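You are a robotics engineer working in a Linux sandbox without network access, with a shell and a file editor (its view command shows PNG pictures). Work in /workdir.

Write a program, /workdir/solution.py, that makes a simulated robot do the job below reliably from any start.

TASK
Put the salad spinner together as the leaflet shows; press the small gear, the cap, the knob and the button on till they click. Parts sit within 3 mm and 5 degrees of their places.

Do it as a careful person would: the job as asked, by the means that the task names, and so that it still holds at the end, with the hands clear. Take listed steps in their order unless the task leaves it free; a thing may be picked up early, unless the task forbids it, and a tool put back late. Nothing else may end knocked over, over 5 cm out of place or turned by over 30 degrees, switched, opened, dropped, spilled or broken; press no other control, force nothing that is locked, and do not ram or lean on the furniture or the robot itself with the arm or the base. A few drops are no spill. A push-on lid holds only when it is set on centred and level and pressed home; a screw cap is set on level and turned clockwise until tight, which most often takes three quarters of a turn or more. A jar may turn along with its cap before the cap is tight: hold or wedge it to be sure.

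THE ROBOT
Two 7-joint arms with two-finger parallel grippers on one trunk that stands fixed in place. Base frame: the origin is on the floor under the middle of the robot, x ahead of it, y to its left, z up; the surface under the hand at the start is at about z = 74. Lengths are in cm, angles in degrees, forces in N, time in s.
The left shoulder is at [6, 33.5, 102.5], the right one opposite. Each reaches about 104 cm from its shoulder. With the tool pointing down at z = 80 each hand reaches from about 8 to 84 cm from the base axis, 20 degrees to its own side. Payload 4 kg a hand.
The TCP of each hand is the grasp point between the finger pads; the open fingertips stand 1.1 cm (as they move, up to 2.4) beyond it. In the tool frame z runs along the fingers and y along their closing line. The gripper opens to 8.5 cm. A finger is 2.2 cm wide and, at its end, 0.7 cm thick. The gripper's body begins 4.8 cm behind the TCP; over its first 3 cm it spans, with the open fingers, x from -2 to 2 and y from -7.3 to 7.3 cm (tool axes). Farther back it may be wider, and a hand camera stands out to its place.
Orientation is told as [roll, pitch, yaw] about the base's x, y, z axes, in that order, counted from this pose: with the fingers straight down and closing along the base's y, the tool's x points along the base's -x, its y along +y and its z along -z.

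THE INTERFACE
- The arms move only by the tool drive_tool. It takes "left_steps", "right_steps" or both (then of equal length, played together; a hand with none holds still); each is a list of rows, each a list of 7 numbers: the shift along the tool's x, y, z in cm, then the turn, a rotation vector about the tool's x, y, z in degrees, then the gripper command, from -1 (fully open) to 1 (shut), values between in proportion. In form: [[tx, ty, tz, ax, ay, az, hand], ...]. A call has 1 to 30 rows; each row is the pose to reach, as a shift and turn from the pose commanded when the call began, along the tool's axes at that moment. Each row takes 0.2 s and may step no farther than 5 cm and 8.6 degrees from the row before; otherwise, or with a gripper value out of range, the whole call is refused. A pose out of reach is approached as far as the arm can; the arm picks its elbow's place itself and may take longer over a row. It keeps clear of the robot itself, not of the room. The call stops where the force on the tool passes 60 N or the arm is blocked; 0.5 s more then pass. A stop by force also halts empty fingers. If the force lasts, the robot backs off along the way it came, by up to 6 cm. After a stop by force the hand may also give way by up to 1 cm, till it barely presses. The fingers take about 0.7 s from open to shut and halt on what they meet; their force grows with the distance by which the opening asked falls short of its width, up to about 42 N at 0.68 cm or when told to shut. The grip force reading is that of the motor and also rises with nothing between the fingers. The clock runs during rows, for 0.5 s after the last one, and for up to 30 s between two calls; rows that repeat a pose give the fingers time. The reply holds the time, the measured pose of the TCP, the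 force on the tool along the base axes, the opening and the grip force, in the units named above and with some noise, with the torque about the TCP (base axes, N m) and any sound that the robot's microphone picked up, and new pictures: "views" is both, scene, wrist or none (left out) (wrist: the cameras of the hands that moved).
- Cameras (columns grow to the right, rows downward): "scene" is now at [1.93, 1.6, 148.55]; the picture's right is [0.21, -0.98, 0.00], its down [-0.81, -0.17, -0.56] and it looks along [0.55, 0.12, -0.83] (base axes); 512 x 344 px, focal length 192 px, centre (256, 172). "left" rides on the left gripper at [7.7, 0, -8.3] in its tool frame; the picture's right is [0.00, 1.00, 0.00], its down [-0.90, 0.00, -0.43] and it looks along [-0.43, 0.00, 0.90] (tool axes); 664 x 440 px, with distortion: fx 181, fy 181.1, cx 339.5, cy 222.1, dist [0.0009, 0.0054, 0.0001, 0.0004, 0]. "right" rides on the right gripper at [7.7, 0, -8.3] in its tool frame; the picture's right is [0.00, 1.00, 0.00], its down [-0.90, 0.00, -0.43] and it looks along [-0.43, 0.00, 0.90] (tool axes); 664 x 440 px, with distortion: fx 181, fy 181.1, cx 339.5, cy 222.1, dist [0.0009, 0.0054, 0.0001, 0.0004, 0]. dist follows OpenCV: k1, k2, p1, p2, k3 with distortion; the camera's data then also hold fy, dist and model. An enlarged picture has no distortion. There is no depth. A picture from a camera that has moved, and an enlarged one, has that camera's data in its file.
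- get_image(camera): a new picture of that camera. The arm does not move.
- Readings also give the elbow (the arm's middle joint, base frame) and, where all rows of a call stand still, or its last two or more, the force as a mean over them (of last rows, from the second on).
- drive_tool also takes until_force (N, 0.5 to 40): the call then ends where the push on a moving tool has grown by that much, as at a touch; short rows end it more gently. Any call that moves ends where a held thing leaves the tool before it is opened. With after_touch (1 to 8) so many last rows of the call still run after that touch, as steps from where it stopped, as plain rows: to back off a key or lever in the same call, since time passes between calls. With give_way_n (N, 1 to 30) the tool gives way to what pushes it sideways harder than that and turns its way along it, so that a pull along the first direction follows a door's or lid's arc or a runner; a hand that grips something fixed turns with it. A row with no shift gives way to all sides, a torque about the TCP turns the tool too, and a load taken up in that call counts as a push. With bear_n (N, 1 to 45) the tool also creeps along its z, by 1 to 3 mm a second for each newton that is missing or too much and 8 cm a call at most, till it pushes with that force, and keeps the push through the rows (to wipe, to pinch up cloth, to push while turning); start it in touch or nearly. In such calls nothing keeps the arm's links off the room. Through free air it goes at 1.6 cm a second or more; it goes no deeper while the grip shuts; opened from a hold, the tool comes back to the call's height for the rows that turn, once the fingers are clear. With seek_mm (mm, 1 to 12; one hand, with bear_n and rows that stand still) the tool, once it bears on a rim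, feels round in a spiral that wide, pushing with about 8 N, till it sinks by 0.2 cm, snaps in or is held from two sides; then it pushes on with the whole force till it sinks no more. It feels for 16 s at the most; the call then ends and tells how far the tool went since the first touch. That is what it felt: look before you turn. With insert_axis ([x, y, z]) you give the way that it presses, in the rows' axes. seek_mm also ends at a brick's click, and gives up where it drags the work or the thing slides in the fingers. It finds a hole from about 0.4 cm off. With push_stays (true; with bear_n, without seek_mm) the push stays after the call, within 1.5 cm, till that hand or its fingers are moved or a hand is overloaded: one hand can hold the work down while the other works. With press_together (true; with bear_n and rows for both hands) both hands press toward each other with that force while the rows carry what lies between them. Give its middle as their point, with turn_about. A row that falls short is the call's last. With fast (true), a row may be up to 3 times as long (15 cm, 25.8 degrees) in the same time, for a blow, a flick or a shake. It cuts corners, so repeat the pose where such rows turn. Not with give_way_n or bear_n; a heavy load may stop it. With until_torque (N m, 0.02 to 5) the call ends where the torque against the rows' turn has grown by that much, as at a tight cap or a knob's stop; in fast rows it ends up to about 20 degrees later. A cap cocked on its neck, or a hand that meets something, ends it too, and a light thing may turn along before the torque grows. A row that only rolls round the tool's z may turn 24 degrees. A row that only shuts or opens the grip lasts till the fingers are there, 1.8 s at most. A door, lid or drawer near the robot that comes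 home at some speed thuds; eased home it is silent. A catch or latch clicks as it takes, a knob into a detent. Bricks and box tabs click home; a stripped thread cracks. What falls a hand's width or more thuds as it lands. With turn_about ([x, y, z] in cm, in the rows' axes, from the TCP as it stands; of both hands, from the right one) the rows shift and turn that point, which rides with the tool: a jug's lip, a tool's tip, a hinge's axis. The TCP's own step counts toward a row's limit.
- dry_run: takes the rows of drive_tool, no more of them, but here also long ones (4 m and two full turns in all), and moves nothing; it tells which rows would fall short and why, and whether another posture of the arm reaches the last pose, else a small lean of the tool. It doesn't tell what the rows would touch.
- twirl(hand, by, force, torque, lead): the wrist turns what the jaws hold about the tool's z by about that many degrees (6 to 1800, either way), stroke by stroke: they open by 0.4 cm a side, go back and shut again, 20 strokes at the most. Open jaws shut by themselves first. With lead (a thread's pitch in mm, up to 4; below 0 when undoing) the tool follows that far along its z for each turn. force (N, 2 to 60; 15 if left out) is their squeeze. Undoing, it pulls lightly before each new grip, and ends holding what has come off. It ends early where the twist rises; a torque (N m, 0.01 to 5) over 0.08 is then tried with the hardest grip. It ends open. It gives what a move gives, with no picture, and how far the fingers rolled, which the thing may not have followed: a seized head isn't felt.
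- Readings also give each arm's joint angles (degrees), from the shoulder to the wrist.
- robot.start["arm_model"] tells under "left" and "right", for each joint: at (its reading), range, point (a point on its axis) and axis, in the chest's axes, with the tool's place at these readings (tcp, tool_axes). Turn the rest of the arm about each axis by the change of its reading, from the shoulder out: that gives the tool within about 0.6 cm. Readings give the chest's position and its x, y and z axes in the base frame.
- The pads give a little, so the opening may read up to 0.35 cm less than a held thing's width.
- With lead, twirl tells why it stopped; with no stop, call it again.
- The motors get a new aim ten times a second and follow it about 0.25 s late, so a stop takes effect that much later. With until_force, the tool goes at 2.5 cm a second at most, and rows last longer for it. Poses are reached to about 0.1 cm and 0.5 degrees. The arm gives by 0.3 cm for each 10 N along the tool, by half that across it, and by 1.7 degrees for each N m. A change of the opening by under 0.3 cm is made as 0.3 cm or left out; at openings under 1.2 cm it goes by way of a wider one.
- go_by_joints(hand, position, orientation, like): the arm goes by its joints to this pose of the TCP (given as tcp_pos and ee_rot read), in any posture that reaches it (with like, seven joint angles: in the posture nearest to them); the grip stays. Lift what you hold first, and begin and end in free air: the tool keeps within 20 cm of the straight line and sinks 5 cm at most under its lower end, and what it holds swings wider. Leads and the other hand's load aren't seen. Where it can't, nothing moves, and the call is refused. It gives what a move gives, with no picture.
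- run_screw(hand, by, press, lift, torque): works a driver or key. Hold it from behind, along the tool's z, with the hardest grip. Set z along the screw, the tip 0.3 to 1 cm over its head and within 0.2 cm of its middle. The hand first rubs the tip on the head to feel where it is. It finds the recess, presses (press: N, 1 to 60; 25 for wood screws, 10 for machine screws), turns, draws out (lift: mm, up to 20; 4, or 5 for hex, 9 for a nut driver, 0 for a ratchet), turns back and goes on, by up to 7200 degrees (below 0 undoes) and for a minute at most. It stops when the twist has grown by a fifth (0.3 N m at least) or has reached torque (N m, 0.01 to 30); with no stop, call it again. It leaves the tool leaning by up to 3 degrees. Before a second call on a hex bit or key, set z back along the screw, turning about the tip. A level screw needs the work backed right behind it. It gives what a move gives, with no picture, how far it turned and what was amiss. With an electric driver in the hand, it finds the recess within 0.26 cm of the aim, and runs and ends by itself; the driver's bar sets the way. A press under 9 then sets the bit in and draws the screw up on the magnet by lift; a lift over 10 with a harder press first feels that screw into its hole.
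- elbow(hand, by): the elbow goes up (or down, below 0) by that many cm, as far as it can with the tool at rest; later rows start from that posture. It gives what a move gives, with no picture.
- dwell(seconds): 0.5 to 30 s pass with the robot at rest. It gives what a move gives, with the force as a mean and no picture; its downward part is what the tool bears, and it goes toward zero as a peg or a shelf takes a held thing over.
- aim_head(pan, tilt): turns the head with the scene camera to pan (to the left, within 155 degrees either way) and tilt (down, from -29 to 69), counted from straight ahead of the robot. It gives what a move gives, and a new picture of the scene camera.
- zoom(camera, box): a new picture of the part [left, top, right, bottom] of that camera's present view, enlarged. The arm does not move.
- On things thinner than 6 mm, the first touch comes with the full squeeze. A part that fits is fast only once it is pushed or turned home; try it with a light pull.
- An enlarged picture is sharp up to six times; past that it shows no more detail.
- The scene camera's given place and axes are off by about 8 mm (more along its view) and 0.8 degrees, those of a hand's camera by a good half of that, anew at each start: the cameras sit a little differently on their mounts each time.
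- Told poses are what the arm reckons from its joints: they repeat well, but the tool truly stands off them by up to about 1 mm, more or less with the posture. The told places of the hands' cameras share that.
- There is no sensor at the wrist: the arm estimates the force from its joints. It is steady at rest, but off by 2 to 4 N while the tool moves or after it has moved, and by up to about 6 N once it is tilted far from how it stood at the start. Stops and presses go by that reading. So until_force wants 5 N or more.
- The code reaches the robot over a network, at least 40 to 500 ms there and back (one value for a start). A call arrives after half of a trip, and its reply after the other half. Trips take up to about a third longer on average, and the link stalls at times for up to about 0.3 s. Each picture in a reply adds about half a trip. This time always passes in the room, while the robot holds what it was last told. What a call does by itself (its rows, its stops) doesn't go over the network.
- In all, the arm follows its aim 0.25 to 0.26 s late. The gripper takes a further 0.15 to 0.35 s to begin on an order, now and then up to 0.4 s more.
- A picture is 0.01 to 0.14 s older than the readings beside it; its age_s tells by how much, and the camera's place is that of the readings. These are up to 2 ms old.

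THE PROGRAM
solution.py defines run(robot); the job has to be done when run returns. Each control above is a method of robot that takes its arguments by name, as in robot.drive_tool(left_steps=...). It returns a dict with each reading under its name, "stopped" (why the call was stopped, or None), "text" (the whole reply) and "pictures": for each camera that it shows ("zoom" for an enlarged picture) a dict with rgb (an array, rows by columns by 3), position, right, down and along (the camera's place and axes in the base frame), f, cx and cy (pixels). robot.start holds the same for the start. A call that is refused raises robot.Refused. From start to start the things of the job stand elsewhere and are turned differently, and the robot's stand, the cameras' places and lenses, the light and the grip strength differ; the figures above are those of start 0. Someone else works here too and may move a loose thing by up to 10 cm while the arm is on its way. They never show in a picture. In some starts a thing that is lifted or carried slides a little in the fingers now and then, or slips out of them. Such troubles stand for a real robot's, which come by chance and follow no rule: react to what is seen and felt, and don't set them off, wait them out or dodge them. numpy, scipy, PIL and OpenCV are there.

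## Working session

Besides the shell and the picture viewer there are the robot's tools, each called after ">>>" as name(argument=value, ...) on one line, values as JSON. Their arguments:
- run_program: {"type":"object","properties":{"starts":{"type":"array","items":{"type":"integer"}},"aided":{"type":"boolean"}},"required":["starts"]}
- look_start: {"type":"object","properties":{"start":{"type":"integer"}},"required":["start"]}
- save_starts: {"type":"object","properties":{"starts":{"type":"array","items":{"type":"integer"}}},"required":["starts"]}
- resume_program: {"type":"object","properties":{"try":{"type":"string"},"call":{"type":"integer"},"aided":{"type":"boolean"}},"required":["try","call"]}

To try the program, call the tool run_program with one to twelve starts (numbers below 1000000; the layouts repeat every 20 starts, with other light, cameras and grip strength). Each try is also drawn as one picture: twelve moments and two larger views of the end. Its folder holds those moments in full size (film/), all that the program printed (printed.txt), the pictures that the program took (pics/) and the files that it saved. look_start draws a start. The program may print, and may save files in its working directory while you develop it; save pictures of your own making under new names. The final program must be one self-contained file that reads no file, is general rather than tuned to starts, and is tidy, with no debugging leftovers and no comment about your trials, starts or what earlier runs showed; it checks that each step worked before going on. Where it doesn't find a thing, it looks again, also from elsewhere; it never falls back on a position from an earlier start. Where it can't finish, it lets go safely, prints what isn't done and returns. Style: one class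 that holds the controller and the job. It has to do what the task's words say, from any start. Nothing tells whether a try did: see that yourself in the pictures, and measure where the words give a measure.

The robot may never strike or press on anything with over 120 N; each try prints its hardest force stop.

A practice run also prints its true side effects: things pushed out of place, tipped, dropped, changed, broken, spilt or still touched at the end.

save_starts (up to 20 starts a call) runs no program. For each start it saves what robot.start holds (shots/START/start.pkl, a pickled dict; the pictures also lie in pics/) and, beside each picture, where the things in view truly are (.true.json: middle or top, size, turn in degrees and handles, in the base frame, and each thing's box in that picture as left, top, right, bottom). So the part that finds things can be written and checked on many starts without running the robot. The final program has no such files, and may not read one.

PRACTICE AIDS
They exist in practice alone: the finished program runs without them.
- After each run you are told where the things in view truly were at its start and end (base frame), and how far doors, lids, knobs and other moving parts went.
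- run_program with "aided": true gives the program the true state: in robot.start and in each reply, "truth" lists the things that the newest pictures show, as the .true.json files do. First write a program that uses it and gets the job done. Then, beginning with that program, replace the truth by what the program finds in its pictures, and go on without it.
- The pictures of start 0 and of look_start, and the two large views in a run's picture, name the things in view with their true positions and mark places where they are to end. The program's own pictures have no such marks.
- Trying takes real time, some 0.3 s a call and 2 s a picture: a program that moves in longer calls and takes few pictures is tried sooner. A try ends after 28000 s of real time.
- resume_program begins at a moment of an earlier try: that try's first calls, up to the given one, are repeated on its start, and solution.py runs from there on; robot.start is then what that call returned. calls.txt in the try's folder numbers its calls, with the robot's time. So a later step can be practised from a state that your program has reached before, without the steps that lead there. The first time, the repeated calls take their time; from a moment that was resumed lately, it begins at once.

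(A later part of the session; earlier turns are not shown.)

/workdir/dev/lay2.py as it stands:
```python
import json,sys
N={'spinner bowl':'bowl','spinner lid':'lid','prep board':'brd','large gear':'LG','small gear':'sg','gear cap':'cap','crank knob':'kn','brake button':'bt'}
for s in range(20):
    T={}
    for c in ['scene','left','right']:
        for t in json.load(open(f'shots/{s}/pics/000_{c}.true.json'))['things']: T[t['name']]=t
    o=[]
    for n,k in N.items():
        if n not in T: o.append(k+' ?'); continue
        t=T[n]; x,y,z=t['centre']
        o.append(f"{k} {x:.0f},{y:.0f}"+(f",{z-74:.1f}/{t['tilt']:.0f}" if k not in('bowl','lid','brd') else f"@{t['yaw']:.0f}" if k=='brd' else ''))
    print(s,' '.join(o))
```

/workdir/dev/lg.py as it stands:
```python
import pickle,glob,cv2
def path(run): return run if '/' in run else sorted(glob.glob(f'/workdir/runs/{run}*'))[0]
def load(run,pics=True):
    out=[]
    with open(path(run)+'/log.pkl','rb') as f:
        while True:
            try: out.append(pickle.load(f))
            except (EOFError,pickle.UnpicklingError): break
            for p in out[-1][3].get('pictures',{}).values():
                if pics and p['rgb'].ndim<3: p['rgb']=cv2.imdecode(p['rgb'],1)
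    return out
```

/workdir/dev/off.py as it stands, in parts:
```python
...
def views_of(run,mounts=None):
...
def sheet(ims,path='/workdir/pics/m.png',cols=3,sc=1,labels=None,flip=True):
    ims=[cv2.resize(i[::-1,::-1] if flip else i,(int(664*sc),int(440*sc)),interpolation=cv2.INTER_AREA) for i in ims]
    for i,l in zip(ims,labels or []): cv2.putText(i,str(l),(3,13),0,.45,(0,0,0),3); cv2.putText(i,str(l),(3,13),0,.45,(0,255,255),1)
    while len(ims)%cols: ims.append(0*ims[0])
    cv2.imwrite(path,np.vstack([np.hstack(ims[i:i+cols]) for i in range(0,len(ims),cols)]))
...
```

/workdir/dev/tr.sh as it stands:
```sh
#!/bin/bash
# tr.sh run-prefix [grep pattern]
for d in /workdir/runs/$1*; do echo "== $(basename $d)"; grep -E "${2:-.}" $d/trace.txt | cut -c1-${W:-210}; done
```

```bash
cd /workdir && nproc && free -g | head -2 && W=200 dev/tr.sh 011_start111 | head -60
```

```text
2
               total        used        free      shared  buff/cache   available
Mem:               3           0           3           0           0           3
== 011_start111
8 r fit_large bowl [53.28 -0.81 74.08] t0.9 y0 sup 0.64 140/219 st0.00 err [-0.39  0.73  0.08] T0 
8 r fit_large bowl [60.58 47.84 74.06] t2.1 y-0 sup 0.44 20/46 st0.00 err [ 6.82 49.23  0.06] T0 
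8 r fit_large bowl [ 37.86 -44.32  73.93] t0.3 y-0 sup 0.11 1/4 st0.00 err [-15.73 -42.79  -0.08] T0 
8 r survey bowl:3/0.8 baske:3/1.3 cover:1/0.9 lid:2/0.9 small:3/0.4 large:3/101.5 cap:3/0.4 knob:3/0.6 butto:3/0.5 leaf 67.0
11 r scan lid [[56.5, -39.2, 74.0], [59.7, -29.5, 74.0]] [56.8, -37.8, 75.9]
27 r fit_large lid [ 56.67 -37.69  74.  ] t0.0 y-179 sup 0.84 2032/2378 st0.02 err [-0.13  0.11  0.05] T0 mount [-0.29  0.39 -0.14] [-0.12 -0.04 -0.03]
32 l scan cover [[56.6, 19.7, 74.0]] [55.1, 20.1, 74.7]
47 l fit_large cover [55.06 20.1  74.  ] t0.0 y0 sup 0.95 842/870 st0.02 err [-0.04 -0.    0.  ] T0 mount [-0.01  0.03  0.45] [ 0.08 -0.34  0.58]
49 l scan bowl [[53.8, -1.3, 74.0], [34.9, 11.5, 74.0], [31.7, 5.3, 74.0]] [53.6, -1.5, 79.3]
53 l fit_large bowl [53.62 -1.47 74.  ] t0.2 y0 sup 0.63 466/681 st0.05 err [ 0.03  0.03 -0.  ] T0 
56 l scan basket [[33.1, 8.9, 74.0], [52.6, -0.4, 74.0], [61.8, 3.0, 74.0], [51.8, 0.1, 75.0]] [33.2, 8.7, 79.7]
61 l fit_large basket [33.15  8.75 74.01] t0.2 y0 sup 0.83 412/480 st0.03 err [-0.03  0.03  0.01] T0 
62 l plan basket seat pick [33.  9. 85.  0. -0. 90.] put [54. -1. 86.  0.  0. 54.] tips [0.  0.  8.4] 0.8s 1 dry
67 l here basket [33.19  8.68 73.99] t0.1 y-0 sup 0.90 202/224 st0.00 err [-0.01 -0.02 -0.01] T0 d [ 0.06 -0.04  0.02] w 2.24
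72 l feel left 0.11 F [0.5, -1.5, 2.0] 
78 l fit_large bowl [53.61 -1.48 74.  ] t0.1 y-0 sup 0.65 415/601 st0.03 err [ 0.02  0.01 -0.  ] T0 
81 l held basket [53.75 -1.49 78.31] t0.3 y-36 sup 0.92 161/176 st0.00 err [ 0.03 -0.07  0.01] T0 d [ 0.03 -0.04  0.01] w 1.01
83 l feel left 0.48 F [0.6, -0.3, 7.1] 
90 l fit_large basket [53.68 -1.45 74.99] t0.0 y-36 sup 0.85 440/509 st0.04 err [-0.02 -0.05 -0.01] T0 
90 l seated? basket [ 0.06  0.   -0.01] tilt 0.0
93 l scan cover [[56.3, 19.7, 74.0]] [55.1, 20.1, 74.7]
98 l fit_large cover [55.07 20.11 73.99] t0.1 y0 sup 0.96 307/315 st0.01 err [-0.03  0.01 -0.01] T0 
99 l plan cover seat pick [ 55.  20.  77.   0.  -0. 120.] put [54. -1. 86.  0.  0. 54.] tips [0.   0.   0.42] 0.5s 1 dry
103 l here cover [55.07 20.09 74.  ] t0.1 y-0 sup 0.95 168/177 st0.00 err [-0.03 -0.01  0.  ] T0 d [ 0.02  0.01 -0.01] w 4.2
106 l feel left 0.08 F [-1.0, -1.9, 1.2] 
112 l fit_large basket [53.65 -1.44 75.03] t0.1 y-36 sup 0.83 364/439 st0.03 err [-0.04 -0.03  0.03] T0 
115 l held cover [53.83 -1.43 88.4 ] t0.3 y-66 sup 0.88 129/147 st0.00 err [ 0.03 -0.03  0.  ] T0 d [-0.03 -0.11  0.01] w 2.87
118 l feel left 0.48 F [-0.4, -1.6, 1.9] 
126 l fit_large cover [53.68 -1.37 83.07] t0.1 y-66 sup 0.88 291/329 st0.02 err [-0.02  0.03 -0.03] T0 
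126 l seated? cover [-0.    0.08 -0.01] tilt 0.1
131 r scan lid [[56.3, -39.0, 74.0], [59.4, -29.2, 74.0]] [56.8, -37.8, 75.9]
137 r fit_large lid [ 56.67 -37.68  73.97] t0.1 y-179 sup 0.83 654/768 st0.01 err [-0.12  0.11  0.02] T0 
138 r plan lid seat pick [  52.  -38.   78.   -0.    0. -134.] put [ 53.  -6.  88.   0.   0. -56.] tips [5.   0.   1.35] 0.8s 1 dry
142 r here lid [ 56.69 -37.69  73.98] t0.1 y-179 sup 0.89 348/391 st0.00 err [-0.11  0.11  0.03] T0 d [ 0.01  0.02 -0.01] w 2.34
144 r feel left 0.04 F [-0.9, -0.8, -0.5] 
150 r fit_large cover [53.8  -1.75 82.8 ] t2.7 y-66 sup 0.09 37/170 st0.00 err [ 0.13 -0.36 -0.3 ] T0 
152 r scan cover [] [53.7, -1.4, 83.8]
152 r MISHAP RuntimeError: the cover was not found @ ['fit_on', 'bring', 'set_on', 'locate_base', 'search'] [4.7, 48.9, -48.1, 63.8, 34.5, 80.6, 76.6]
155 r held lid [ 56.63 -37.62  76.95] t0.1 y-180 sup 0.88 305/346 st0.00 err [-0.17  0.08 -0.  ] T0 d [ 0.   -0.09  0.04] w 1.19
157 r feel left 0.40 F [-1.1, -0.6, 0.5] 
165 r scan lid [[56.3, -39.0, 74.0], [60.6, -29.7, 74.0]] [56.9, -37.7, 75.9]
171 r fit_large lid [ 56.71 -37.66  74.  ] t0.2 y-180 sup 0.83 679/789 st0.01 err [-0.18  0.04  0.05] T0 
172 r plan lid seat pick [  52.  -38.   78.   -0.    0. -135.] put [ 53.  -6.  88.   0.   0. -56.] tips [5.   0.   1.35] 0.7s 1 dry
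176 r here lid [ 56.74 -37.68  73.99] t0.1 y-180 sup 0.88 348/394 st0.00 err [-0.16  0.01  0.04] T0 d [0.   0.04 0.01] w 2.27
178 r feel left 0.07 F [-0.8, 0.0, 0.6] 
184 r fit_large cover [53.75 -0.71 83.16] t3.9 y-66 sup 0.11 53/178 st0.00 err [0.09 0.72 0.06] T0 
186 r scan cover [] [53.7, -1.4, 83.8]
186 r MISHAP RuntimeError: the cover was not found @ ['fit_on', 'bring', 'set_on', 'locate_base', 'search'] [4.4, 48.8, -48.2, 64.3, 34.4, 80.2, 76.6]
189 r held lid [ 56.73 -37.67  76.89] t0.2 y-180 sup 0.89 306/344 st0.00 err [-0.17  0.03 -0.06] T0 d [-0.02 -0.08  0.02] w 1.19
191 r feel left 0.38 F [-2.8, -0.2, 2.4] 
199 r scan lid [[56.3, -39.0, 74.0], [59.4, -29.2, 74.0]] [56.9, -37.7, 75.9]
204 r fit_large lid [ 56.74 -37.66  73.99] t0.1 y180 sup 0.85 681/785 st0.01 err [-0.16  0.04  0.04] T0 
205 r plan lid seat pick [  52.  -38.   78.   -0.    0. -135.] put [ 53.  -6.  88.   0.   0. -56.] tips [5.   0.   1.35] 0.8s 1 dry
209 r here lid [ 56.75 -37.69  73.97] t0.1 y180 sup 0.89 348/393 st0.00 err [-0.15  0.01  0.02] T0 d [-0.02  0.03  0.01] w 2.27
211 r feel left 0.05 F [-1.7, -1.4, 0.5] 
217 r fit_large cover [53.54 -1.26 83.1 ] t0.1 y-66 sup 0.16 73/189 st0.01 err [-0.16  0.14 -0.  ] T0 
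219 r scan cover [] [53.7, -1.4, 83.8]
219 r MISHAP RuntimeError: the cover was not found @ ['fit_on', 'bring', 'set_on', 'locate_base', 'search'] [4.7, 49.1, -48.4, 63.9, 34.9, 80.4, 76.4]
222 r held lid [ 56.73 -37.6   77.  ] t0.3 y180 sup 0.90 304/340 st0.00 err [-0.18  0.1  -0.05] T0 d [-0.03 -0.09  0.02] w 1.19
```

```bash
cd /workdir/dev && cat > t9.py <<'E'
from off import *
V=views_of('011_start111')
ks=[k for k in V if 145<k<153]
print(ks)
sheet([V[k].rgb[...,::-1].astype(np.uint8) for k in ks],labels=ks,sc=.6)
E
python3 t9.py
```

```text
[148, 150, 152]
```

View /workdir/pics/m.png

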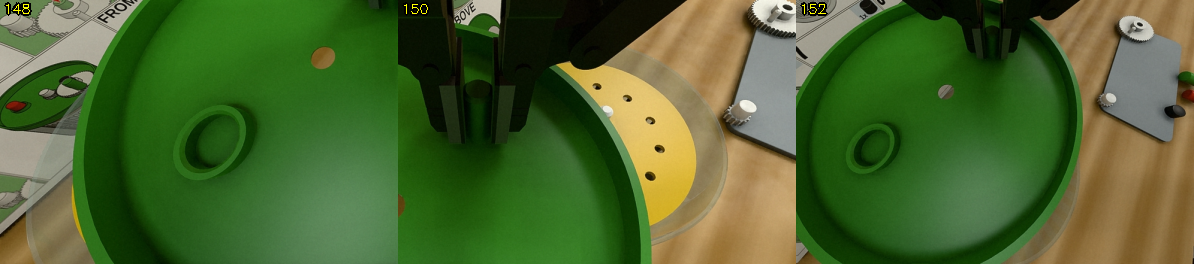

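```bash
cd /workdir && W=190 dev/tr.sh 011_start104 'cap|MISHAP|end' | head -40; W=190 dev/tr.sh 011_start110 'small gear|MISHAP|end' | head -36
```

```text
== 011_start104
8 r survey bowl:3/0.5 baske:3/1.7 cover:1/1.3 lid:2/1.5 small:3/0.7 large:3/0.9 cap:3/0.0 knob:3/0.3 butto:3/0.6 leaf 76.0
146 r MISHAP RuntimeError: the lid is no longer where it was @ ['fit_on', 'bring', 'pick'] [-13.7, 68.0, -31.1, 40.2, 30.1, 77.1, 43.6]
289 r scan cap [[34.8, -39.0, 74.0], [20.4, -44.0, 74.0], [32.3, -33.8, 74.0]] [34.9, -39.1, 74.7]
295 r search_pose cap [ 34.83 -39.08  75.49] t179.8 y164 sup 0.86 268/307 st0.01 lead 0.39 err [-0.07  0.02  0.04] T180 
295 r MISHAP RuntimeError: there is no way to take the cap @ ['fit_on', 'bring', 'choose', 'choose'] [-14.8, 25.7, -12.1, 136.9, 16.2, 18.6, 67.7]
300 r scan cap [[34.8, -39.0, 74.0], [20.4, -44.0, 74.0], [32.3, -33.8, 74.0]] [34.9, -39.1, 74.7]
305 r search_pose cap [ 34.82 -39.06  75.5 ] t180.0 y-30 sup 0.80 263/304 st0.01 lead 0.38 err [-0.08  0.04  0.05] T180 
305 r MISHAP RuntimeError: there is no way to take the cap @ ['fit_on', 'bring', 'choose', 'choose'] [-32.3, 21.1, -27.2, 140.2, 25.4, 22.7, 37.5]
310 r scan cap [[34.8, -39.0, 74.0], [20.4, -44.0, 74.0], [32.3, -33.8, 74.0]] [34.9, -39.1, 74.7]
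315 r search_pose cap [ 34.84 -39.06  75.49] t179.8 y164 sup 0.85 259/301 st0.01 lead 0.40 err [-0.07  0.04  0.04] T180 
315 r MISHAP RuntimeError: there is no way to take the cap @ ['fit_on', 'bring', 'choose', 'choose'] [-23.9, 21.7, -21.9, 137.6, 21.0, 23.5, 13.4]
320 r scan cap [[34.8, -39.0, 74.0], [20.4, -44.0, 74.0], [32.3, -33.8, 74.0]] [34.9, -39.1, 74.7]
326 r search_pose cap [ 34.84 -39.07  75.5 ] t179.8 y-30 sup 0.85 265/306 st0.01 lead 0.39 err [-0.06  0.03  0.05] T180 
326 r MISHAP RuntimeError: there is no way to take the cap @ ['fit_on', 'bring', 'choose', 'choose'] [-25.9, 28.0, -27.0, 136.3, 34.5, 22.3, 48.3]
331 r scan cap [[34.8, -39.0, 74.0], [20.4, -44.0, 74.0], [32.3, -33.8, 74.0]] [34.9, -39.1, 74.7]
336 r search_pose cap [ 34.84 -39.06  75.5 ] t179.9 y-30 sup 0.81 262/303 st0.01 lead 0.41 err [-0.06  0.05  0.05] T180 
336 r MISHAP RuntimeError: there is no way to take the cap @ ['fit_on', 'bring', 'choose', 'choose'] [-31.4, 21.1, -26.2, 140.4, 25.2, 22.2, 37.3]
341 r scan cap [[34.8, -39.0, 74.0], [20.4, -44.0, 74.0], [32.3, -33.8, 74.0]] [34.9, -39.1, 74.7]
346 r search_pose cap [ 34.82 -39.06  75.49] t179.8 y164 sup 0.85 261/300 st0.01 lead 0.41 err [-0.08  0.04  0.04] T180 
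346 r MISHAP RuntimeError: there is no way to take the cap @ ['fit_on', 'bring', 'choose', 'choose'] [-23.5, 21.6, -22.0, 137.5, 21.2, 23.8, 12.8]
351 r scan cap [[34.8, -39.0, 74.0], [20.4, -44.0, 74.0], [32.3, -33.8, 74.0]] [34.9, -39.1, 74.7]
357 r search_pose cap [ 34.83 -39.06  75.5 ] t179.8 y164 sup 0.85 270/307 st0.02 lead 0.39 err [-0.07  0.04  0.05] T180 
357 r MISHAP RuntimeError: there is no way to take the cap @ ['fit_on', 'bring', 'choose', 'choose'] [-25.9, 28.0, -26.9, 136.3, 34.4, 22.1, 48.8]
362 r scan cap [[34.8, -39.0, 74.0], [20.4, -44.0, 74.0], [32.3, -33.8, 74.0]] [34.9, -39.1, 74.7]
367 r search_pose cap [ 34.83 -39.05  75.5 ] t179.9 y-30 sup 0.80 265/305 st0.01 lead 0.41 err [-0.07  0.06  0.05] T180 
367 r MISHAP RuntimeError: there is no way to take the cap @ ['fit_on', 'bring', 'choose', 'choose'] [-32.3, 21.0, -27.1, 140.1, 25.2, 22.8, 37.5]
372 r scan cap [[34.8, -39.0, 74.0], [20.4, -44.0, 74.0], [32.3, -33.8, 74.0]] [34.9, -39.1, 74.7]
377 r search_pose cap [ 34.83 -39.07  75.49] t179.8 y-30 sup 0.84 255/301 st0.01 lead 0.38 err [-0.07  0.03  0.04] T180 
377 r MISHAP RuntimeError: there is no way to take the cap @ ['fit_on', 'bring', 'choose', 'choose'] [-23.6, 21.7, -21.8, 137.4, 20.5, 23.9, 13.5]
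382 r scan cap [[34.8, -39.0, 74.0], [20.4, -44.0, 74.0], [32.3, -33.8, 74.0]] [34.9, -39.1, 74.7]
388 r search_pose cap [ 34.83 -39.07  75.49] t179.8 y165 sup 0.87 275/311 st0.01 lead 0.41 err [-0.07  0.03  0.04] T180 
388 r MISHAP RuntimeError: there is no way to take the cap @ ['fit_on', 'bring', 'choose', 'choose'] [-27.0, 28.2, -28.0, 136.3, 35.2, 22.4, 47.6]
392 r end 971s robot t 889.5 {'drive_tool': 747, 'go_by_joints': 45, 'aim_head': 2, 'zoom': 103, 'dry_run': 6}
== 011_start110
226 l scan small gear [[84.9, 67.7, 74.0], [82.3, 61.4, 74.0], [78.6, 60.9, 74.0]] [36.0, -20.6, 75.1]
232 l search_pose small gear [87.83 65.13 77.26] t118.8 y-23 sup 0.45 29/63 st0.02 lead 0.03 err [51.59 84.84  1.66] T99 
232 l MISHAP RuntimeError: there is no way to take the small gear @ ['fit_on', 'bring', 'choose', 'choose'] [-34.8, 66.8, -30.7, 29.3, 28.5, 87.5, 86.9]
237 l scan small gear [[84.5, 68.5, 74.0], [74.6, 68.8, 74.0], [69.7, 67.6, 74.0]] [36.0, -20.6, 75.1]
242 l search_pose small gear [82.34 68.25 78.11] t120.5 y13 sup 0.20 30/99 st0.01 lead 0.09 err [46.47 87.95  2.47] T99 
247 l search_pose small gear [75.75 67.87 78.77] t131.7 y-12 sup 0.26 40/115 st0.01 lead 0.19 err [39.67 87.69  2.97] T99 
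252 l search_pose small gear [72.36 66.19 77.8 ] t101.3 y-11 sup 0.21 34/89 st0.02 lead 0.13 err [36.52 87.81  2.49] T99 
260 l scan small gear [[84.9, 67.9, 74.0], [76.9, 66.0, 74.0], [69.7, 66.7, 74.0]] [36.0, -20.6, 75.1]
265 l search_pose small gear [79.19 66.36 77.23] t125.4 y11 sup 0.27 26/84 st0.02 lead 0.05 err [43.35 86.11  1.52] T99 
267 l scan small gear [[85.1, 66.8, 74.0], [69.4, 59.3, 74.0], [56.8, 56.7, 74.0]] [36.0, -20.6, 75.1]
272 l search_pose small gear [68.15 59.73 78.05] t124.8 y146 sup 0.21 42/103 st0.01 lead 0.15 err [32.97 80.05  2.35] T99 
277 l search_pose small gear [59.72 54.59 77.79] t107.9 y-135 sup 0.08 4/46 st0.00 lead 0.18 err [24.71 75.27  2.36] T99 
279 l scan small gear [[26.0, -29.2, 74.0], [45.6, -29.7, 74.0], [49.7, -27.5, 74.0]] [36.0, -20.6, 75.1]
285 l search_pose small gear [ 22.71 -27.06  77.55] t112.7 y64 sup 0.31 24/58 st0.00 lead 0.21 err [-12.58  -7.12   2.05] T99 
289 l search_pose small gear [ 43.28 -29.22  75.78] t104.4 y-26 sup 0.22 25/99 st0.03 lead 0.08 err [ 7.63 -7.66  0.42] T99 
293 l search_pose small gear [ 47.11 -23.19  75.49] t91.8 y-6 sup 0.23 32/121 st0.01 lead 0.02 err [10.99 -3.63  0.36] T99 
295 l scan small gear [[21.3, -31.7, 74.0], [31.2, -31.2, 74.0], [45.4, -29.7, 74.0]] [36.0, -20.6, 75.1]
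300 l search_pose small gear [ 18.68 -34.03  75.79] t95.8 y179 sup 0.03 27/39 st0.01 lead 0.18 err [-18.36 -13.43   0.59] T99 
305 l search_pose small gear [ 30.67 -34.85  75.21] t127.3 y172 sup 0.06 27/67 st0.00 lead 0.09 err [ -6.16 -14.25  -0.53] T99 
310 r scan small gear [[45.7, -29.8, 74.0], [50.0, -27.6, 74.0], [35.8, -20.8, 74.0]] [36.0, -20.6, 75.1]
315 r search_pose small gear [ 37.09 -20.54  75.74] t113.0 y-140 sup 0.48 52/98 st0.02 lead 0.27 err [0.13 0.12 0.23] T99 
332 r plan small gear stage t90 pick [  37.  -21.   77.   -0.   -2. -184.] put [ 49. -39.  77.   0. -25. -48.] tips [-0.52 -0.19  0.9 ] 1.4s 1 dry
336 r here small gear [ 37.13 -20.52  75.83] t112.8 y-139 sup 0.60 46/77 st0.00 err [0.16 0.13 0.32] T99 d [ 0.03 -0.02 -0.09] w 3.08
341 r MISHAP RuntimeError: the fingers did not close on the small gear as they should @ ['fit_on', 'bring', 'pick'] [13.4, 29.2, -10.4, 124.6, 8.9, 28.8, -34.2]
348 l scan small gear [[28.3, -27.9, 74.0], [35.8, -20.4, 74.0], [44.0, -25.5, 74.0]] [35.9, -20.3, 75.1]
354 l search_pose small gear [ 28.39 -30.3   76.11] t63.2 y3 sup 0.20 27/69 st0.00 lead 0.04 err [ -8.45 -10.     1.48] T100 
358 l search_pose small gear [ 36.99 -20.36  75.25] t100.3 y144 sup 0.82 82/98 st0.01 lead 0.53 err [ 0.06 -0.02 -0.04] T100 
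359 l plan small gear stage t90 pick [ 37. -20.  77.  -0.  15.  -2.] put [39.  3. 77.  0. 25. 45.] tips [-0.55  0.07  0.9 ] 1.1s 1 dry
363 l here small gear [ 36.93 -20.34  75.24] t100.0 y143 sup 0.85 73/86 st0.00 err [-0.   -0.01 -0.04] T100 d [0.06 0.01 0.02] w 3.12
368 l MISHAP RuntimeError: the fingers did not close on the small gear as they should @ ['fit_on', 'bring', 'pick'] [36.4, 73.9, -60.1, 48.2, 43.7, 84.1, 106.4]
373 l scan small gear [[28.5, -28.2, 74.0], [35.5, -20.9, 74.0], [45.7, -24.1, 74.0]] [35.8, -20.9, 75.1]
379 l search_pose small gear [ 32.24 -27.4   77.46] t120.3 y-175 sup 0.12 42/88 st0.02 lead 0.05 err [-4.47 -6.5   1.83] T101 
384 l search_pose small gear [ 36.86 -21.06  75.23] t100.9 y145 sup 0.65 85/116 st0.01 lead 0.25 err [ 0.03 -0.04 -0.07] T101 
385 l plan small gear stage t90 pick [ 37. -21.  77.  -0.  14.  -7.] put [ 40.   5.  77.   0.  25. 109.] tips [-0.55  0.05  0.9 ] 1.1s 1 dry
389 l here small gear [ 36.84 -21.06  75.24] t100.9 y145 sup 0.82 70/86 st0.00 err [ 0.01 -0.03 -0.05] T101 d [ 0.02 -0.   -0.01] w 3.08
```

```bash
cd /workdir && W=200 dev/tr.sh 011_start106 'plan|MISHAP|end|press|feel|knob|button' | head -90
```

```text
== 011_start106
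8 r survey bowl:3/0.7 baske:3/1.8 cover:1/2.0 lid:2/1.6 small:3/0.5 large:3/0.8 cap:3/0.6 knob:3/0.6 butto:3/0.6 leaf 77.0
67 l survey bowl:3/0.7 baske:3/1.8 cover:1/2.0 lid:2/1.6 small:3/0.5 large:3/0.8 cap:3/0.6 knob:3/0.6 butto:3/0.6 leaf 77.0
84 l MISHAP RuntimeError: the bowl cannot be looked at @ ['prepare', 'locate', 'search', '<lambda>', 'measure', 'views_of', 'viewpoints'] [-49.1, 50.9, -36.5, 57.6, 27.6, 79.0, 82.3]
90 l survey bowl:3/0.7 baske:3/1.8 cover:1/2.0 lid:2/1.6 small:3/0.5 large:3/0.8 cap:3/0.6 knob:3/0.6 butto:3/0.6 leaf 77.0
113 l survey bowl:3/0.7 baske:3/1.8 cover:1/2.0 lid:2/1.6 small:3/0.5 large:3/0.6 cap:3/0.6 knob:3/0.6 butto:3/0.6 leaf 77.0
183 l plan basket seat pick [ 45.  37.  85.  -0.   0. 135.] put [64. 16. 86.  0.  0. 73.] tips [0.  0.  8.4] 0.7s 1 dry
189 l feel left 0.05 F [1.6, -1.1, 0.8] 
203 l feel left 0.52 F [-0.1, 0.0, 1.0] 
220 l plan cover seat pick [ 70.  43.  77.  -0.  -0. 135.] put [64. 16. 86.  0.  0. 73.] tips [0.   0.   0.42] 0.6s 1 dry
226 l feel left 0.06 F [1.5, 0.3, 1.7] 
241 l feel left 0.53 F [1.2, 0.7, 1.2] 
257 l plan lid seat pick [ 65. -11.  78.  -0.  12.  90.] put [62. 12. 88.  0. 12. 73.] tips [5.   0.   1.58] 1.1s 1 dry
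266 l feel left 0.12 F [-0.2, 0.0, -0.5] 
280 l feel left 0.44 F [-0.2, 0.0, 0.4] 
311 l survey bowl:3/34.8 baske:3/49.5 cover:0 lid:2/9.3 small:3/0.5 large:3/0.6 cap:3/0.6 knob:3/0.6 butto:3/0.6 leaf 77.0
322 l scan knob [[36.7, -14.8, 74.0]] [36.7, -15.2, 75.0]
328 l search_pose knob [ 36.83 -13.57  74.96] t90.0 y-7 sup 0.90 162/179 st0.01 lead 0.27 err [-0.07 -0.06 -0.04] T90 
330 l scan button [[40.8, -3.3, 74.0]] [40.7, -3.2, 75.8]
336 l search_pose button [40.67 -3.22 74.56] t0.2 y-0 sup 0.93 99/105 st0.04 lead 0.14 err [-0.03 -0.03 -0.14] T0 
337 l plan small gear seat pick [ 36.  -9.  78.   0. -23.   0.] put [64. 16. 88.  0.  0. 73.] tips [0.   0.   0.95] 1.4s 1 dry
344 l feel left 0.08 F [0.8, 1.5, -0.1] 
358 l feel left 1.67 F [0.8, 1.1, 1.4] 
359 l feel left 1.71 F [1.0, 0.9, 1.1] 
363 l feel left 1.66 F [0.0, -0.2, 1.5] 
364 l feel left 1.66 F [0.3, 0.0, 1.5] 
370 l feel left 0.67 F [1.2, 0.2, 0.9] 
381 l feel left 0.74 F [-0.1, 0.9, 2.4] 
390 l press small gear 6 10 14 18 22 25* 26 0
398 l plan large gear seat pick [ 47. -17.  78.  -0.  -0.  97.] put [ 62.  11.  88.   0.   0. 148.] tips [0.   0.   0.95] 1.0s 1 dry
404 l feel left 0.08 F [1.6, 0.2, 0.9] 
406 l MISHAP RuntimeError: a move was stopped: stopped in row 5 (left hand): the held thing left the tool; the commanded pose is now the measured one @ ['fit_on', 'bring', 'pick', 'go'] [40.5, 61.6, -
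420 l plan large gear seat pick [ 47. -17.  78.   0.  -0.  90.] put [ 62.  11.  88.   0.   0. 148.] tips [0.   0.   0.95] 0.8s 1 dry
426 l feel left 0.05 F [1.5, -0.6, -0.1] 
439 l feel left 0.50 F [0.7, 0.0, 1.8] 
457 l plan cap seat pick [52.  1. 77.  6. 22. 34.] put [62. 11. 90.  0.  0. 38.] tips [0.  0.  0.4] 2.0s 1 dry
464 l feel left 0.05 F [1.3, -0.8, 2.2] 
479 l feel left 0.64 F [0.5, 1.0, 1.5] 
490 l feel left 0.80 F [1.3, 0.2, 2.0] 
499 l press cap 6 10 14 18 22 25* 26 0
502 l scan knob [[36.7, -15.0, 74.0]] [36.7, -15.2, 75.0]
508 l search_pose knob [ 36.8  -13.57  74.97] t90.0 y-7 sup 0.91 167/182 st0.02 lead 0.30 err [-0.1  -0.06 -0.03] T90 
509 l plan knob stage t0 pick [ 37. -16.  77.  -0. -25.  83.] put [42. 10. 76.  0. 65. 85.] tips [-0.04 -0.4   1.2 ] 2.0s 1 dry
513 l here knob [ 36.82 -13.55  75.  ] t89.9 y-7 sup 0.90 105/117 st0.00 err [-0.09 -0.04  0.01] T90 d [-0.04 -0.02 -0.02] w 3.28
515 l feel left 0.49 F [1.8, -0.8, 7.2] 
516 l MISHAP RuntimeError: the fingers met something beside the knob @ ['fit_on', 'bring', 'pick'] [57.6, 71.9, -28.0, 38.9, 36.5, 96.8, 20.6]
521 l scan knob [[36.7, -15.0, 74.0]] [36.7, -15.2, 75.0]
527 l search_pose knob [ 36.8  -13.64  75.03] t90.0 y-7 sup 0.49 124/180 st0.04 lead 0.02 err [-0.11 -0.12  0.03] T90 
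528 l plan knob stage t20 pick [ 37. -15.  77.   0.  -5.  83.] put [42. 10. 77.  0. 65. 85.] tips [-0.06 -0.24  1.3 ] 1.6s 1 dry
532 l here knob [ 36.82 -13.52  74.95] t90.2 y-7 sup 0.91 118/130 st0.00 err [-0.08 -0.01 -0.06] T90 d [-0.11 -0.    0.09] w 3.28
534 l feel left 0.07 F [1.9, -0.6, 0.3] 
539 l held knob [41.96  8.67 77.3 ] t21.0 y8 sup 0.88 90/103 st0.00 err [-0.09 -0.14 -0.02] T21 d [-0.09  0.09  0.04] w 2.07
541 l feel left 0.38 F [-1.1, -2.0, 0.0] 
549 l scan knob [[42.2, 9.0, 74.0], [68.6, 8.2, 74.0], [76.5, 5.8, 74.0], [57.1, 8.5, 84.8], [69.5, 9.7, 84.8], [54.9, 11.4, 84.8]] [42.3, 8.9, 75.7]
555 l search_pose knob [44.73  6.5  76.  ] t46.2 y-1 sup 0.11 22/140 st0.01 lead 0.16 err [-2.84  0.11  1.48] T0 
559 l search_pose knob [69.48  9.64 77.83] t69.9 y24 sup 0.31 25/46 st0.02 lead 0.07 err [19.5   4.32  2.71] T0 
564 l search_pose knob [78.06  2.67 74.5 ] t65.5 y3 sup 0.20 62/109 st0.01 lead 0.14 err [30.81 -3.73 -0.5 ] T0 
569 l search_pose knob [59.68 10.62 84.73] t77.3 y-29 sup 0.20 24/60 st0.01 lead 0.09 err [9.84 2.93 9.4 ] T0 
573 l search_pose knob [66.9   6.99 85.26] t91.0 y19 sup 0.23 17/71 st0.00 lead 0.04 err [17.57  2.21  9.53] T0 
578 l search_pose knob [57.52  9.48 83.61] t51.1 y-13 sup 0.31 9/27 st0.00 lead 0.29 err [9.68 3.99 8.98] T0 
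583 l survey bowl:3/6.3 baske:3/49.5 cover:0 lid:2/11.7 small:3/10.8 large:3/64.1 cap:3/12.4 knob:3/0.8 butto:3/0.6 leaf 77.0
586 l scan knob [[48.5, 6.5, 74.0], [63.8, 9.7, 74.0], [72.4, 7.2, 74.0], [57.5, 8.4, 84.8], [55.3, 11.1, 84.8], [64.1, 6.5, 84.8]] [48.8, 6.4, 75.7]
592 l search_pose knob [48.71  6.34 73.93] t0.1 y-0 sup 0.88 118/134 st0.00 lead 0.33 err [-0.09 -0.06 -0.07] T0 
593 l plan knob seat pick [49.  6. 77. -0.  0. 90.] put [60. 11. 89.  0.  0. 17.] tips [0.  0.  0.8] 2.3s 1 dry
598 l here knob [48.71  6.33 73.96] t0.1 y-0 sup 0.86 98/114 st0.00 err [-0.1  -0.07 -0.04] T0 d [ 0.    0.01 -0.03] w 3.47
603 l feel left 0.06 F [1.2, 0.5, 1.5] 
625 l held knob [59.63 10.45 89.16] t0.3 y-73 sup 0.91 68/75 st0.00 err [-0.08 -0.05 -0.04] T0 d [ 0.05  0.   -0.06] w 2.07
630 l feel left 0.68 F [1.6, 0.3, 1.2] 
638 l refine knob [59.71 10.46 85.85] t0.1 y-73 sup 0.77 138/170 st0.02 err [ 0.   -0.05 -0.05] T0 
638 l seated? knob [ 0.03 -0.03  0.17] tilt 0.1
641 l feel left 0.74 F [0.5, 0.5, 1.8] 
648 l press knob 6 10 14 17* 19 1
651 l scan button [[40.7, -3.3, 74.0]] [40.7, -3.2, 75.8]
656 l search_pose button [40.69 -3.18 74.57] t0.2 y-0 sup 0.92 83/88 st0.03 lead 0.23 err [-0.02  0.02 -0.13] T0 
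657 l plan button seat pick [41. -3. 78. -0. -0. 90.] put [65. 21. 88.  0.  0. 78.] tips [0.   0.   0.88] 1.3s 1 dry
661 l here button [40.66 -3.15 74.52] t0.6 y-0 sup 0.97 67/69 st0.00 err [-0.04  0.07 -0.18] T0 d [-0.03  0.03  0.05] w 3.2
663 l feel left 0.06 F [2.6, 0.6, 1.2] 
666 l MISHAP RuntimeError: a move was stopped: stopped in row 10 (left hand): the held thing left the tool; the commanded pose is now the measured one @ ['fit_on', 'bring', 'set_on', 'locate_base', 'm
673 l scan button [[44.0, 2.1, 74.0]] [43.9, 2.3, 75.1]
678 l search_pose button [43.9   2.28 76.13] t179.7 y15 sup 0.83 180/217 st0.01 lead 0.23 err [-0.   -0.02 -0.07] T180 
678 l MISHAP RuntimeError: there is no way to take the button @ ['fit_on', 'bring', 'choose', 'choose'] [18.7, 54.9, -38.7, 70.7, 34.1, 65.6, 45.6]
683 l scan button [[44.0, 2.2, 74.0]] [43.9, 2.3, 75.1]
688 l search_pose button [43.9   2.3  76.13] t179.7 y-30 sup 0.82 179/212 st0.00 lead 0.26 err [-0.01 -0.   -0.07] T180 
688 l MISHAP RuntimeError: there is no way to take the button @ ['fit_on', 'bring', 'choose', 'choose'] [17.9, 27.9, -36.8, 125.8, 29.8, 34.6, 2.8]
693 l scan button [[44.0, 2.2, 74.0]] [43.9, 2.3, 75.1]
698 l search_pose button [43.92  2.3  76.11] t179.9 y15 sup 0.84 180/215 st0.04 lead 0.30 err [ 0.02  0.   -0.09] T180 
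698 l MISHAP RuntimeError: there is no way to take the button @ ['fit_on', 'bring', 'choose', 'choose'] [20.5, 55.7, -44.9, 73.5, 39.9, 66.3, 61.2]
703 l scan button [[44.0, 2.2, 74.0]] [43.9, 2.3, 75.1]
709 l search_pose button [43.91  2.28 76.12] t179.7 y-30 sup 0.82 178/216 st0.02 lead 0.23 err [ 0.01 -0.02 -0.08] T180 
709 l MISHAP RuntimeError: there is no way to take the button @ ['fit_on', 'bring', 'choose', 'choose'] [0.3, 37.0, -43.2, 115.4, 38.0, 42.6, 37.5]
```

```bash
cd /workdir && awk '$1>40 && $1<182 || $1>288 && $1<322' runs/011_start106*/trace.txt | cut -c1-170; python3 dev/lay2.py | head -50
```

```text
45 l fit_large cover [69.9  43.47 74.  ] t0.0 y-0 sup 0.96 854/878 st0.02 err [-0.   -0.03 -0.  ] T0 mount [-0.28 -0.24  0.06] [-0.03 -0.12 -0.81]
48 l scan bowl [[46.9, 40.6, 74.0], [42.4, 36.8, 74.0], [34.9, 53.6, 74.0]] [63.6, 15.7, 79.3]
52 l fit_large bowl [46.1  38.3  74.01] t5.5 y-0 sup 0.20 144/681 st0.00 err [-1.729e+01  2.306e+01 -1.000e-02] T0 
56 l fit_large bowl [42.24 37.43 74.01] t4.7 y0 sup 0.16 123/695 st0.01 err [-2.127e+01  2.131e+01 -1.000e-02] T0 
61 l fit_large bowl [34.44 54.95 74.01] t5.0 y0 sup 0.07 64/663 st0.01 err [-2.894e+01  3.884e+01 -1.000e-02] T0 
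67 l fit_large bowl [63.54 14.99 73.77] t0.7 y-0 sup 0.56 122/217 st0.00 err [-0.05 -0.64 -0.23] T0 
67 l fit_large bowl [68.91 65.78 73.96] t1.7 y-0 sup 0.31 57/184 st0.00 err [ 5.420e+00  5.019e+01 -4.000e-02] T0 
67 l fit_large bowl [45.47 35.96 73.88] t1.3 y0 sup 0.35 79/223 st0.00 err [-18.05  20.17  -0.12] T0 
67 l survey bowl:3/0.7 baske:3/1.8 cover:1/2.0 lid:2/1.6 small:3/0.5 large:3/0.8 cap:3/0.6 knob:3/0.6 butto:3/0.6 leaf 77.0
70 l scan bowl [[46.9, 40.6, 74.0], [42.4, 36.8, 74.0], [78.6, 32.3, 74.0]] [63.6, 15.7, 79.3]
74 l fit_large bowl [78.03 32.59 74.  ] t1.9 y0 sup 0.13 101/693 st0.00 err [14.5  16.73 -0.  ] T0 
77 l scan bowl [[77.9, 31.2, 74.0], [52.5, 44.0, 74.0], [47.0, 40.8, 74.0]] [63.6, 15.7, 79.3]
81 l fit_large bowl [52.89 45.33 74.  ] t2.8 y0 sup 0.10 96/687 st0.01 err [-10.68  29.38  -0.  ] T0 
84 l scan bowl [[85.8, 74.8, 74.0], [76.1, 74.8, 74.0], [70.3, 72.5, 74.0]] [63.6, 15.7, 79.3]
84 l MISHAP RuntimeError: the bowl cannot be looked at @ ['prepare', 'locate', 'search', '<lambda>', 'measure', 'views_of', 'viewpoints'] [-49.1, 50.9, -36.5, 57.6, 27.6,
90 l fit_large bowl [63.49 14.98 73.82] t0.8 y-0 sup 0.57 124/217 st0.00 err [-0.1  -0.65 -0.18] T0 
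90 l fit_large bowl [68.18 65.59 73.82] t0.5 y0 sup 0.32 59/185 st0.00 err [ 4.6  49.85 -0.18] T0 
90 l fit_large bowl [45.35 34.86 73.79] t1.5 y-0 sup 0.30 68/225 st0.00 err [-18.13  19.24  -0.21] T0 
90 l survey bowl:3/0.7 baske:3/1.8 cover:1/2.0 lid:2/1.6 small:3/0.5 large:3/0.8 cap:3/0.6 knob:3/0.6 butto:3/0.6 leaf 77.0
93 l scan bowl [[46.9, 40.6, 74.0], [42.2, 36.8, 74.0], [34.6, 53.4, 74.0]] [63.6, 15.7, 79.3]
98 l fit_large bowl [45.64 40.3  74.  ] t1.3 y-0 sup 0.17 125/664 st0.01 err [-17.91  24.72  -0.  ] T0 
102 l fit_large bowl [42.29 37.92 74.  ] t3.3 y0 sup 0.20 143/664 st0.00 err [-21.2   21.94  -0.  ] T0 
107 l fit_large bowl [34.81 52.8  74.  ] t0.5 y-0 sup 0.11 81/688 st0.00 err [-28.84  37.1   -0.  ] T0 
113 l fit_large bowl [63.49 14.99 73.81] t0.5 y-0 sup 0.56 122/217 st0.00 err [-0.09 -0.66 -0.19] T0 
113 l fit_large bowl [69.14 65.9  73.95] t1.1 y-0 sup 0.31 57/184 st0.00 err [ 5.620e+00  5.027e+01 -5.000e-02] T0 
113 l fit_large bowl [45.39 35.94 73.81] t0.7 y0 sup 0.34 75/223 st0.00 err [-18.15  20.22  -0.19] T0 
113 l survey bowl:3/0.7 baske:3/1.8 cover:1/2.0 lid:2/1.6 small:3/0.5 large:3/0.6 cap:3/0.6 knob:3/0.6 butto:3/0.6 leaf 77.0
116 l scan bowl [[46.9, 40.6, 74.0], [42.2, 36.8, 74.0], [78.6, 32.3, 74.0]] [63.6, 15.7, 79.3]
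120 l fit_large bowl [77.8  32.27 74.  ] t1.6 y0 sup 0.14 99/705 st0.01 err [14.32 16.48 -0.  ] T0 
123 l scan bowl [[77.9, 31.2, 74.0], [43.0, 39.5, 74.0], [52.5, 43.8, 74.0]] [63.6, 15.7, 79.3]
128 l fit_large bowl [42.72 38.53 74.01] t3.8 y-0 sup 0.17 127/657 st0.00 err [-2.071e+01  2.314e+01 -1.000e-02] T0 
132 l fit_large bowl [51.21 45.01 74.01] t3.6 y0 sup 0.13 112/684 st0.00 err [-12.11  29.13  -0.  ] T0 
135 l scan bowl [[85.8, 74.8, 74.0], [76.1, 74.8, 74.0], [83.6, 66.8, 74.0]] [63.6, 15.7, 79.3]
139 l fit_large bowl [85.09 73.05 74.  ] t2.1 y-0 sup 0.15 91/561 st0.00 err [21.53 57.54 -0.  ] T0 
145 l fit_large bowl [75.8  73.56 74.  ] t2.2 y0 sup 0.14 100/676 st0.00 err [12.19 58.07 -0.  ] T0 
150 l fit_large bowl [83.88 66.27 74.  ] t3.4 y-0 sup 0.11 82/670 st0.00 err [20.36 50.87 -0.  ] T0 
153 l scan bowl [[21.0, -31.3, 74.0], [30.3, -31.3, 74.0], [48.8, -15.2, 74.0]] [63.6, 15.7, 79.3]
158 l fit_large bowl [ 22.32 -30.7   74.01] t4.6 y-0 sup 0.12 85/659 st0.01 err [-4.169e+01 -4.652e+01 -1.000e-02] T0 
163 l fit_large bowl [ 31.3  -31.59  74.  ] t2.4 y0 sup 0.12 81/639 st0.01 err [-32.5  -47.18  -0.  ] T0 
168 l fit_large bowl [ 49.68 -14.45  74.  ] t2.7 y-0 sup 0.15 110/653 st0.00 err [-14.17 -30.19  -0.  ] T0 
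171 l scan bowl [[48.5, -15.5, 74.0], [63.6, 15.6, 74.0], [44.8, -18.5, 74.0]] [63.6, 15.7, 79.3]
175 l fit_large bowl [63.61 15.75 74.  ] t0.1 y-0 sup 0.70 503/715 st0.04 err [ 0.01  0.04 -0.  ] T0 
178 l scan basket [[45.7, 37.2, 74.0], [80.9, 69.3, 74.0], [29.6, 46.2, 74.0]] [45.3, 37.3, 79.7]
290 l scan small gear [[30.0, -18.9, 74.0], [47.9, -14.6, 74.0], [49.6, -17.0, 74.0]] [37.2, -9.1, 75.4]
296 l search_pose small gear [ 31.8  -16.67  76.97] t127.1 y-156 sup 0.18 36/106 st0.02 lead 0.02 err [-6.24 -7.57  0.94] T23 
301 l search_pose small gear [ 46.27 -14.9   76.49] t117.4 y6 sup 0.23 28/77 st0.01 lead 0.34 err [ 9.05 -4.87  0.61] T23 
306 l search_pose small gear [ 48.78 -14.49  76.25] t132.8 y129 sup 0.21 17/67 st0.01 lead 0.05 err [12.28 -5.7   0.14] T23 
311 l survey bowl:3/34.8 baske:3/49.5 cover:0 lid:2/9.3 small:3/0.5 large:3/0.6 cap:3/0.6 knob:3/0.6 butto:3/0.6 leaf 77.0
314 l scan small gear [[36.8, -9.0, 74.0], [29.8, -18.7, 74.0], [46.9, -14.3, 74.0]] [37.2, -9.1, 75.4]
320 l search_pose small gear [37.58 -9.08 74.36] t23.0 y0 sup 0.79 108/132 st0.01 lead 0.50 err [-0.03  0.01 -0.07] T23 
0 bowl 57,7 lid 64,-14 brd 45,-18@-95 LG 46,-28,1.8/0 sg 45,-7,1.7/0 cap 39,-8,1.1/26 kn 43,-14,1.7/90 bt 37,-30,1.1/0
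1 bowl 56,18 lid 64,-9 brd 44,-12@-92 LG 46,-23,1.8/0 sg 50,2,1.4/22 cap 46,-9,1.4/0 kn 50,-5,1.7/90 bt 41,-12,1.8/0
2 bowl 55,13 lid 66,-17 brd 41,-18@-86 LG 40,-23,1.8/0 sg 40,-8,1.7/0 cap 34,-15,1.2/30 kn 51,-2,1.0/90 bt 42,-14,1.8/0
3 bowl 58,-5 lid 63,-30 brd 43,-31@-84 LG 44,-38,1.8/0 sg 37,-30,1.7/0 cap 37,-41,1.1/25 kn 49,-27,1.7/90 bt 43,-28,1.8/0
4 bowl 64,-0 lid 74,-34 brd 44,-26@-90 LG 47,-38,1.8/0 sg 52,-20,1.4/22 cap 35,-39,0.7/180 kn 34,-25,1.0/90 bt 39,-32,1.8/0
5 bowl 54,-4 lid 68,-39 brd 41,-32@-88 LG 42,-44,1.8/0 sg 47,-18,1.4/24 cap 40,-18,1.2/30 kn 33,-22,1.0/90 bt 46,-30,1.8/0
6 bowl 64,16 lid 65,-7 brd 44,-12@-90 LG 47,-17,1.8/0 sg 37,-9,1.4/23 cap 52,0,1.1/23 kn 37,-15,1.0/90 bt 41,-3,1.8/0
7 bowl 51,10 lid 50,-14 brd 30,-16@-90 LG 34,-24,1.8/0 sg 22,-8,1.4/22 cap 24,-25,1.4/0 kn 36,1,1.0/90 bt 26,-2,1.0/90
8 bowl 60,1 lid 61,-23 brd 40,-26@-90 LG 42,-34,1.8/0 sg 37,-11,1.1/99 cap 41,-18,1.4/0 kn 34,-15,1.7/90 bt 38,-23,1.8/0
9 bowl 50,13 lid 55,-15 brd 34,-18@-87 LG 34,-22,1.8/0 sg 40,-3,1.0/0 cap 36,-15,1.4/0 kn 41,-12,1.4/105 bt 31,-6,1.8/0
10 bowl 59,12 lid 64,-11 brd 45,-17@-97 LG 47,-27,1.8/0 sg 36,-21,1.1/99 cap 41,-5,1.4/0 kn 38,-15,1.5/111 bt 46,-2,1.0/90
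11 bowl 54,-2 lid 57,-38 brd 36,-31@-88 LG 40,-42,1.8/0 sg 41,-20,1.7/0 cap 30,-25,1.4/0 kn 28,-34,1.4/76 bt 27,-31,1.0/90
12 bowl 47,12 lid 55,-24 brd 34,-21@-90 LG 37,-28,1.8/0 sg 28,-8,1.4/24 cap 29,-12,1.4/0 kn 45,-20,1.0/90 bt 37,-16,1.8/0
13 bowl 52,22 lid 60,-18 brd 34,-12@-94 LG 36,-24,1.8/10 sg 38,-3,1.7/0 cap 29,-3,1.4/0 kn 37,-9,2.4/0 bt 29,-7,1.8/0
14 bowl 48,6 lid 55,-19 brd 34,-22@-90 LG 33,-30,1.8/0 sg 41,-15,1.7/0 cap 31,-8,1.1/22 kn 38,-10,1.7/90 bt 26,-15,1.0/90
15 bowl 56,8 lid 64,-20 brd 44,-22@-90 LG 48,-27,1.8/0 sg 49,-12,1.7/0 cap 39,-24,1.4/0 kn 49,-18,1.7/90 bt 43,-18,1.8/0
16 bowl 46,16 lid 49,-10 brd 30,-12@-90 LG 33,-23,1.8/0 sg 35,-3,1.7/0 cap 27,2,1.1/25 kn 38,-7,1.0/90 bt 21,-6,1.0/90
17 bowl 60,15 lid 66,-8 brd 44,-14@-91 LG 48,-20,1.8/0 sg 49,-6,1.7/0 cap 39,-1,1.1/26 kn 45,-7,1.7/90 bt 50,1,1.1/0
18 bowl 54,14 lid 61,-12 brd 40,-17@-88 LG 40,-24,1.8/0 sg 38,-15,1.7/0 cap 33,-13,1.2/30 kn 41,-32,1.0/90 bt 37,-8,1.8/0
19 bowl 43,5 lid 59,-29 brd 30,-23@-91 LG 31,-28,1.8/0 sg 22,-28,1.4/23 cap 34,-13,1.4/0 kn 31,-18,1.7/90 bt 36,-17,1.8/0
```

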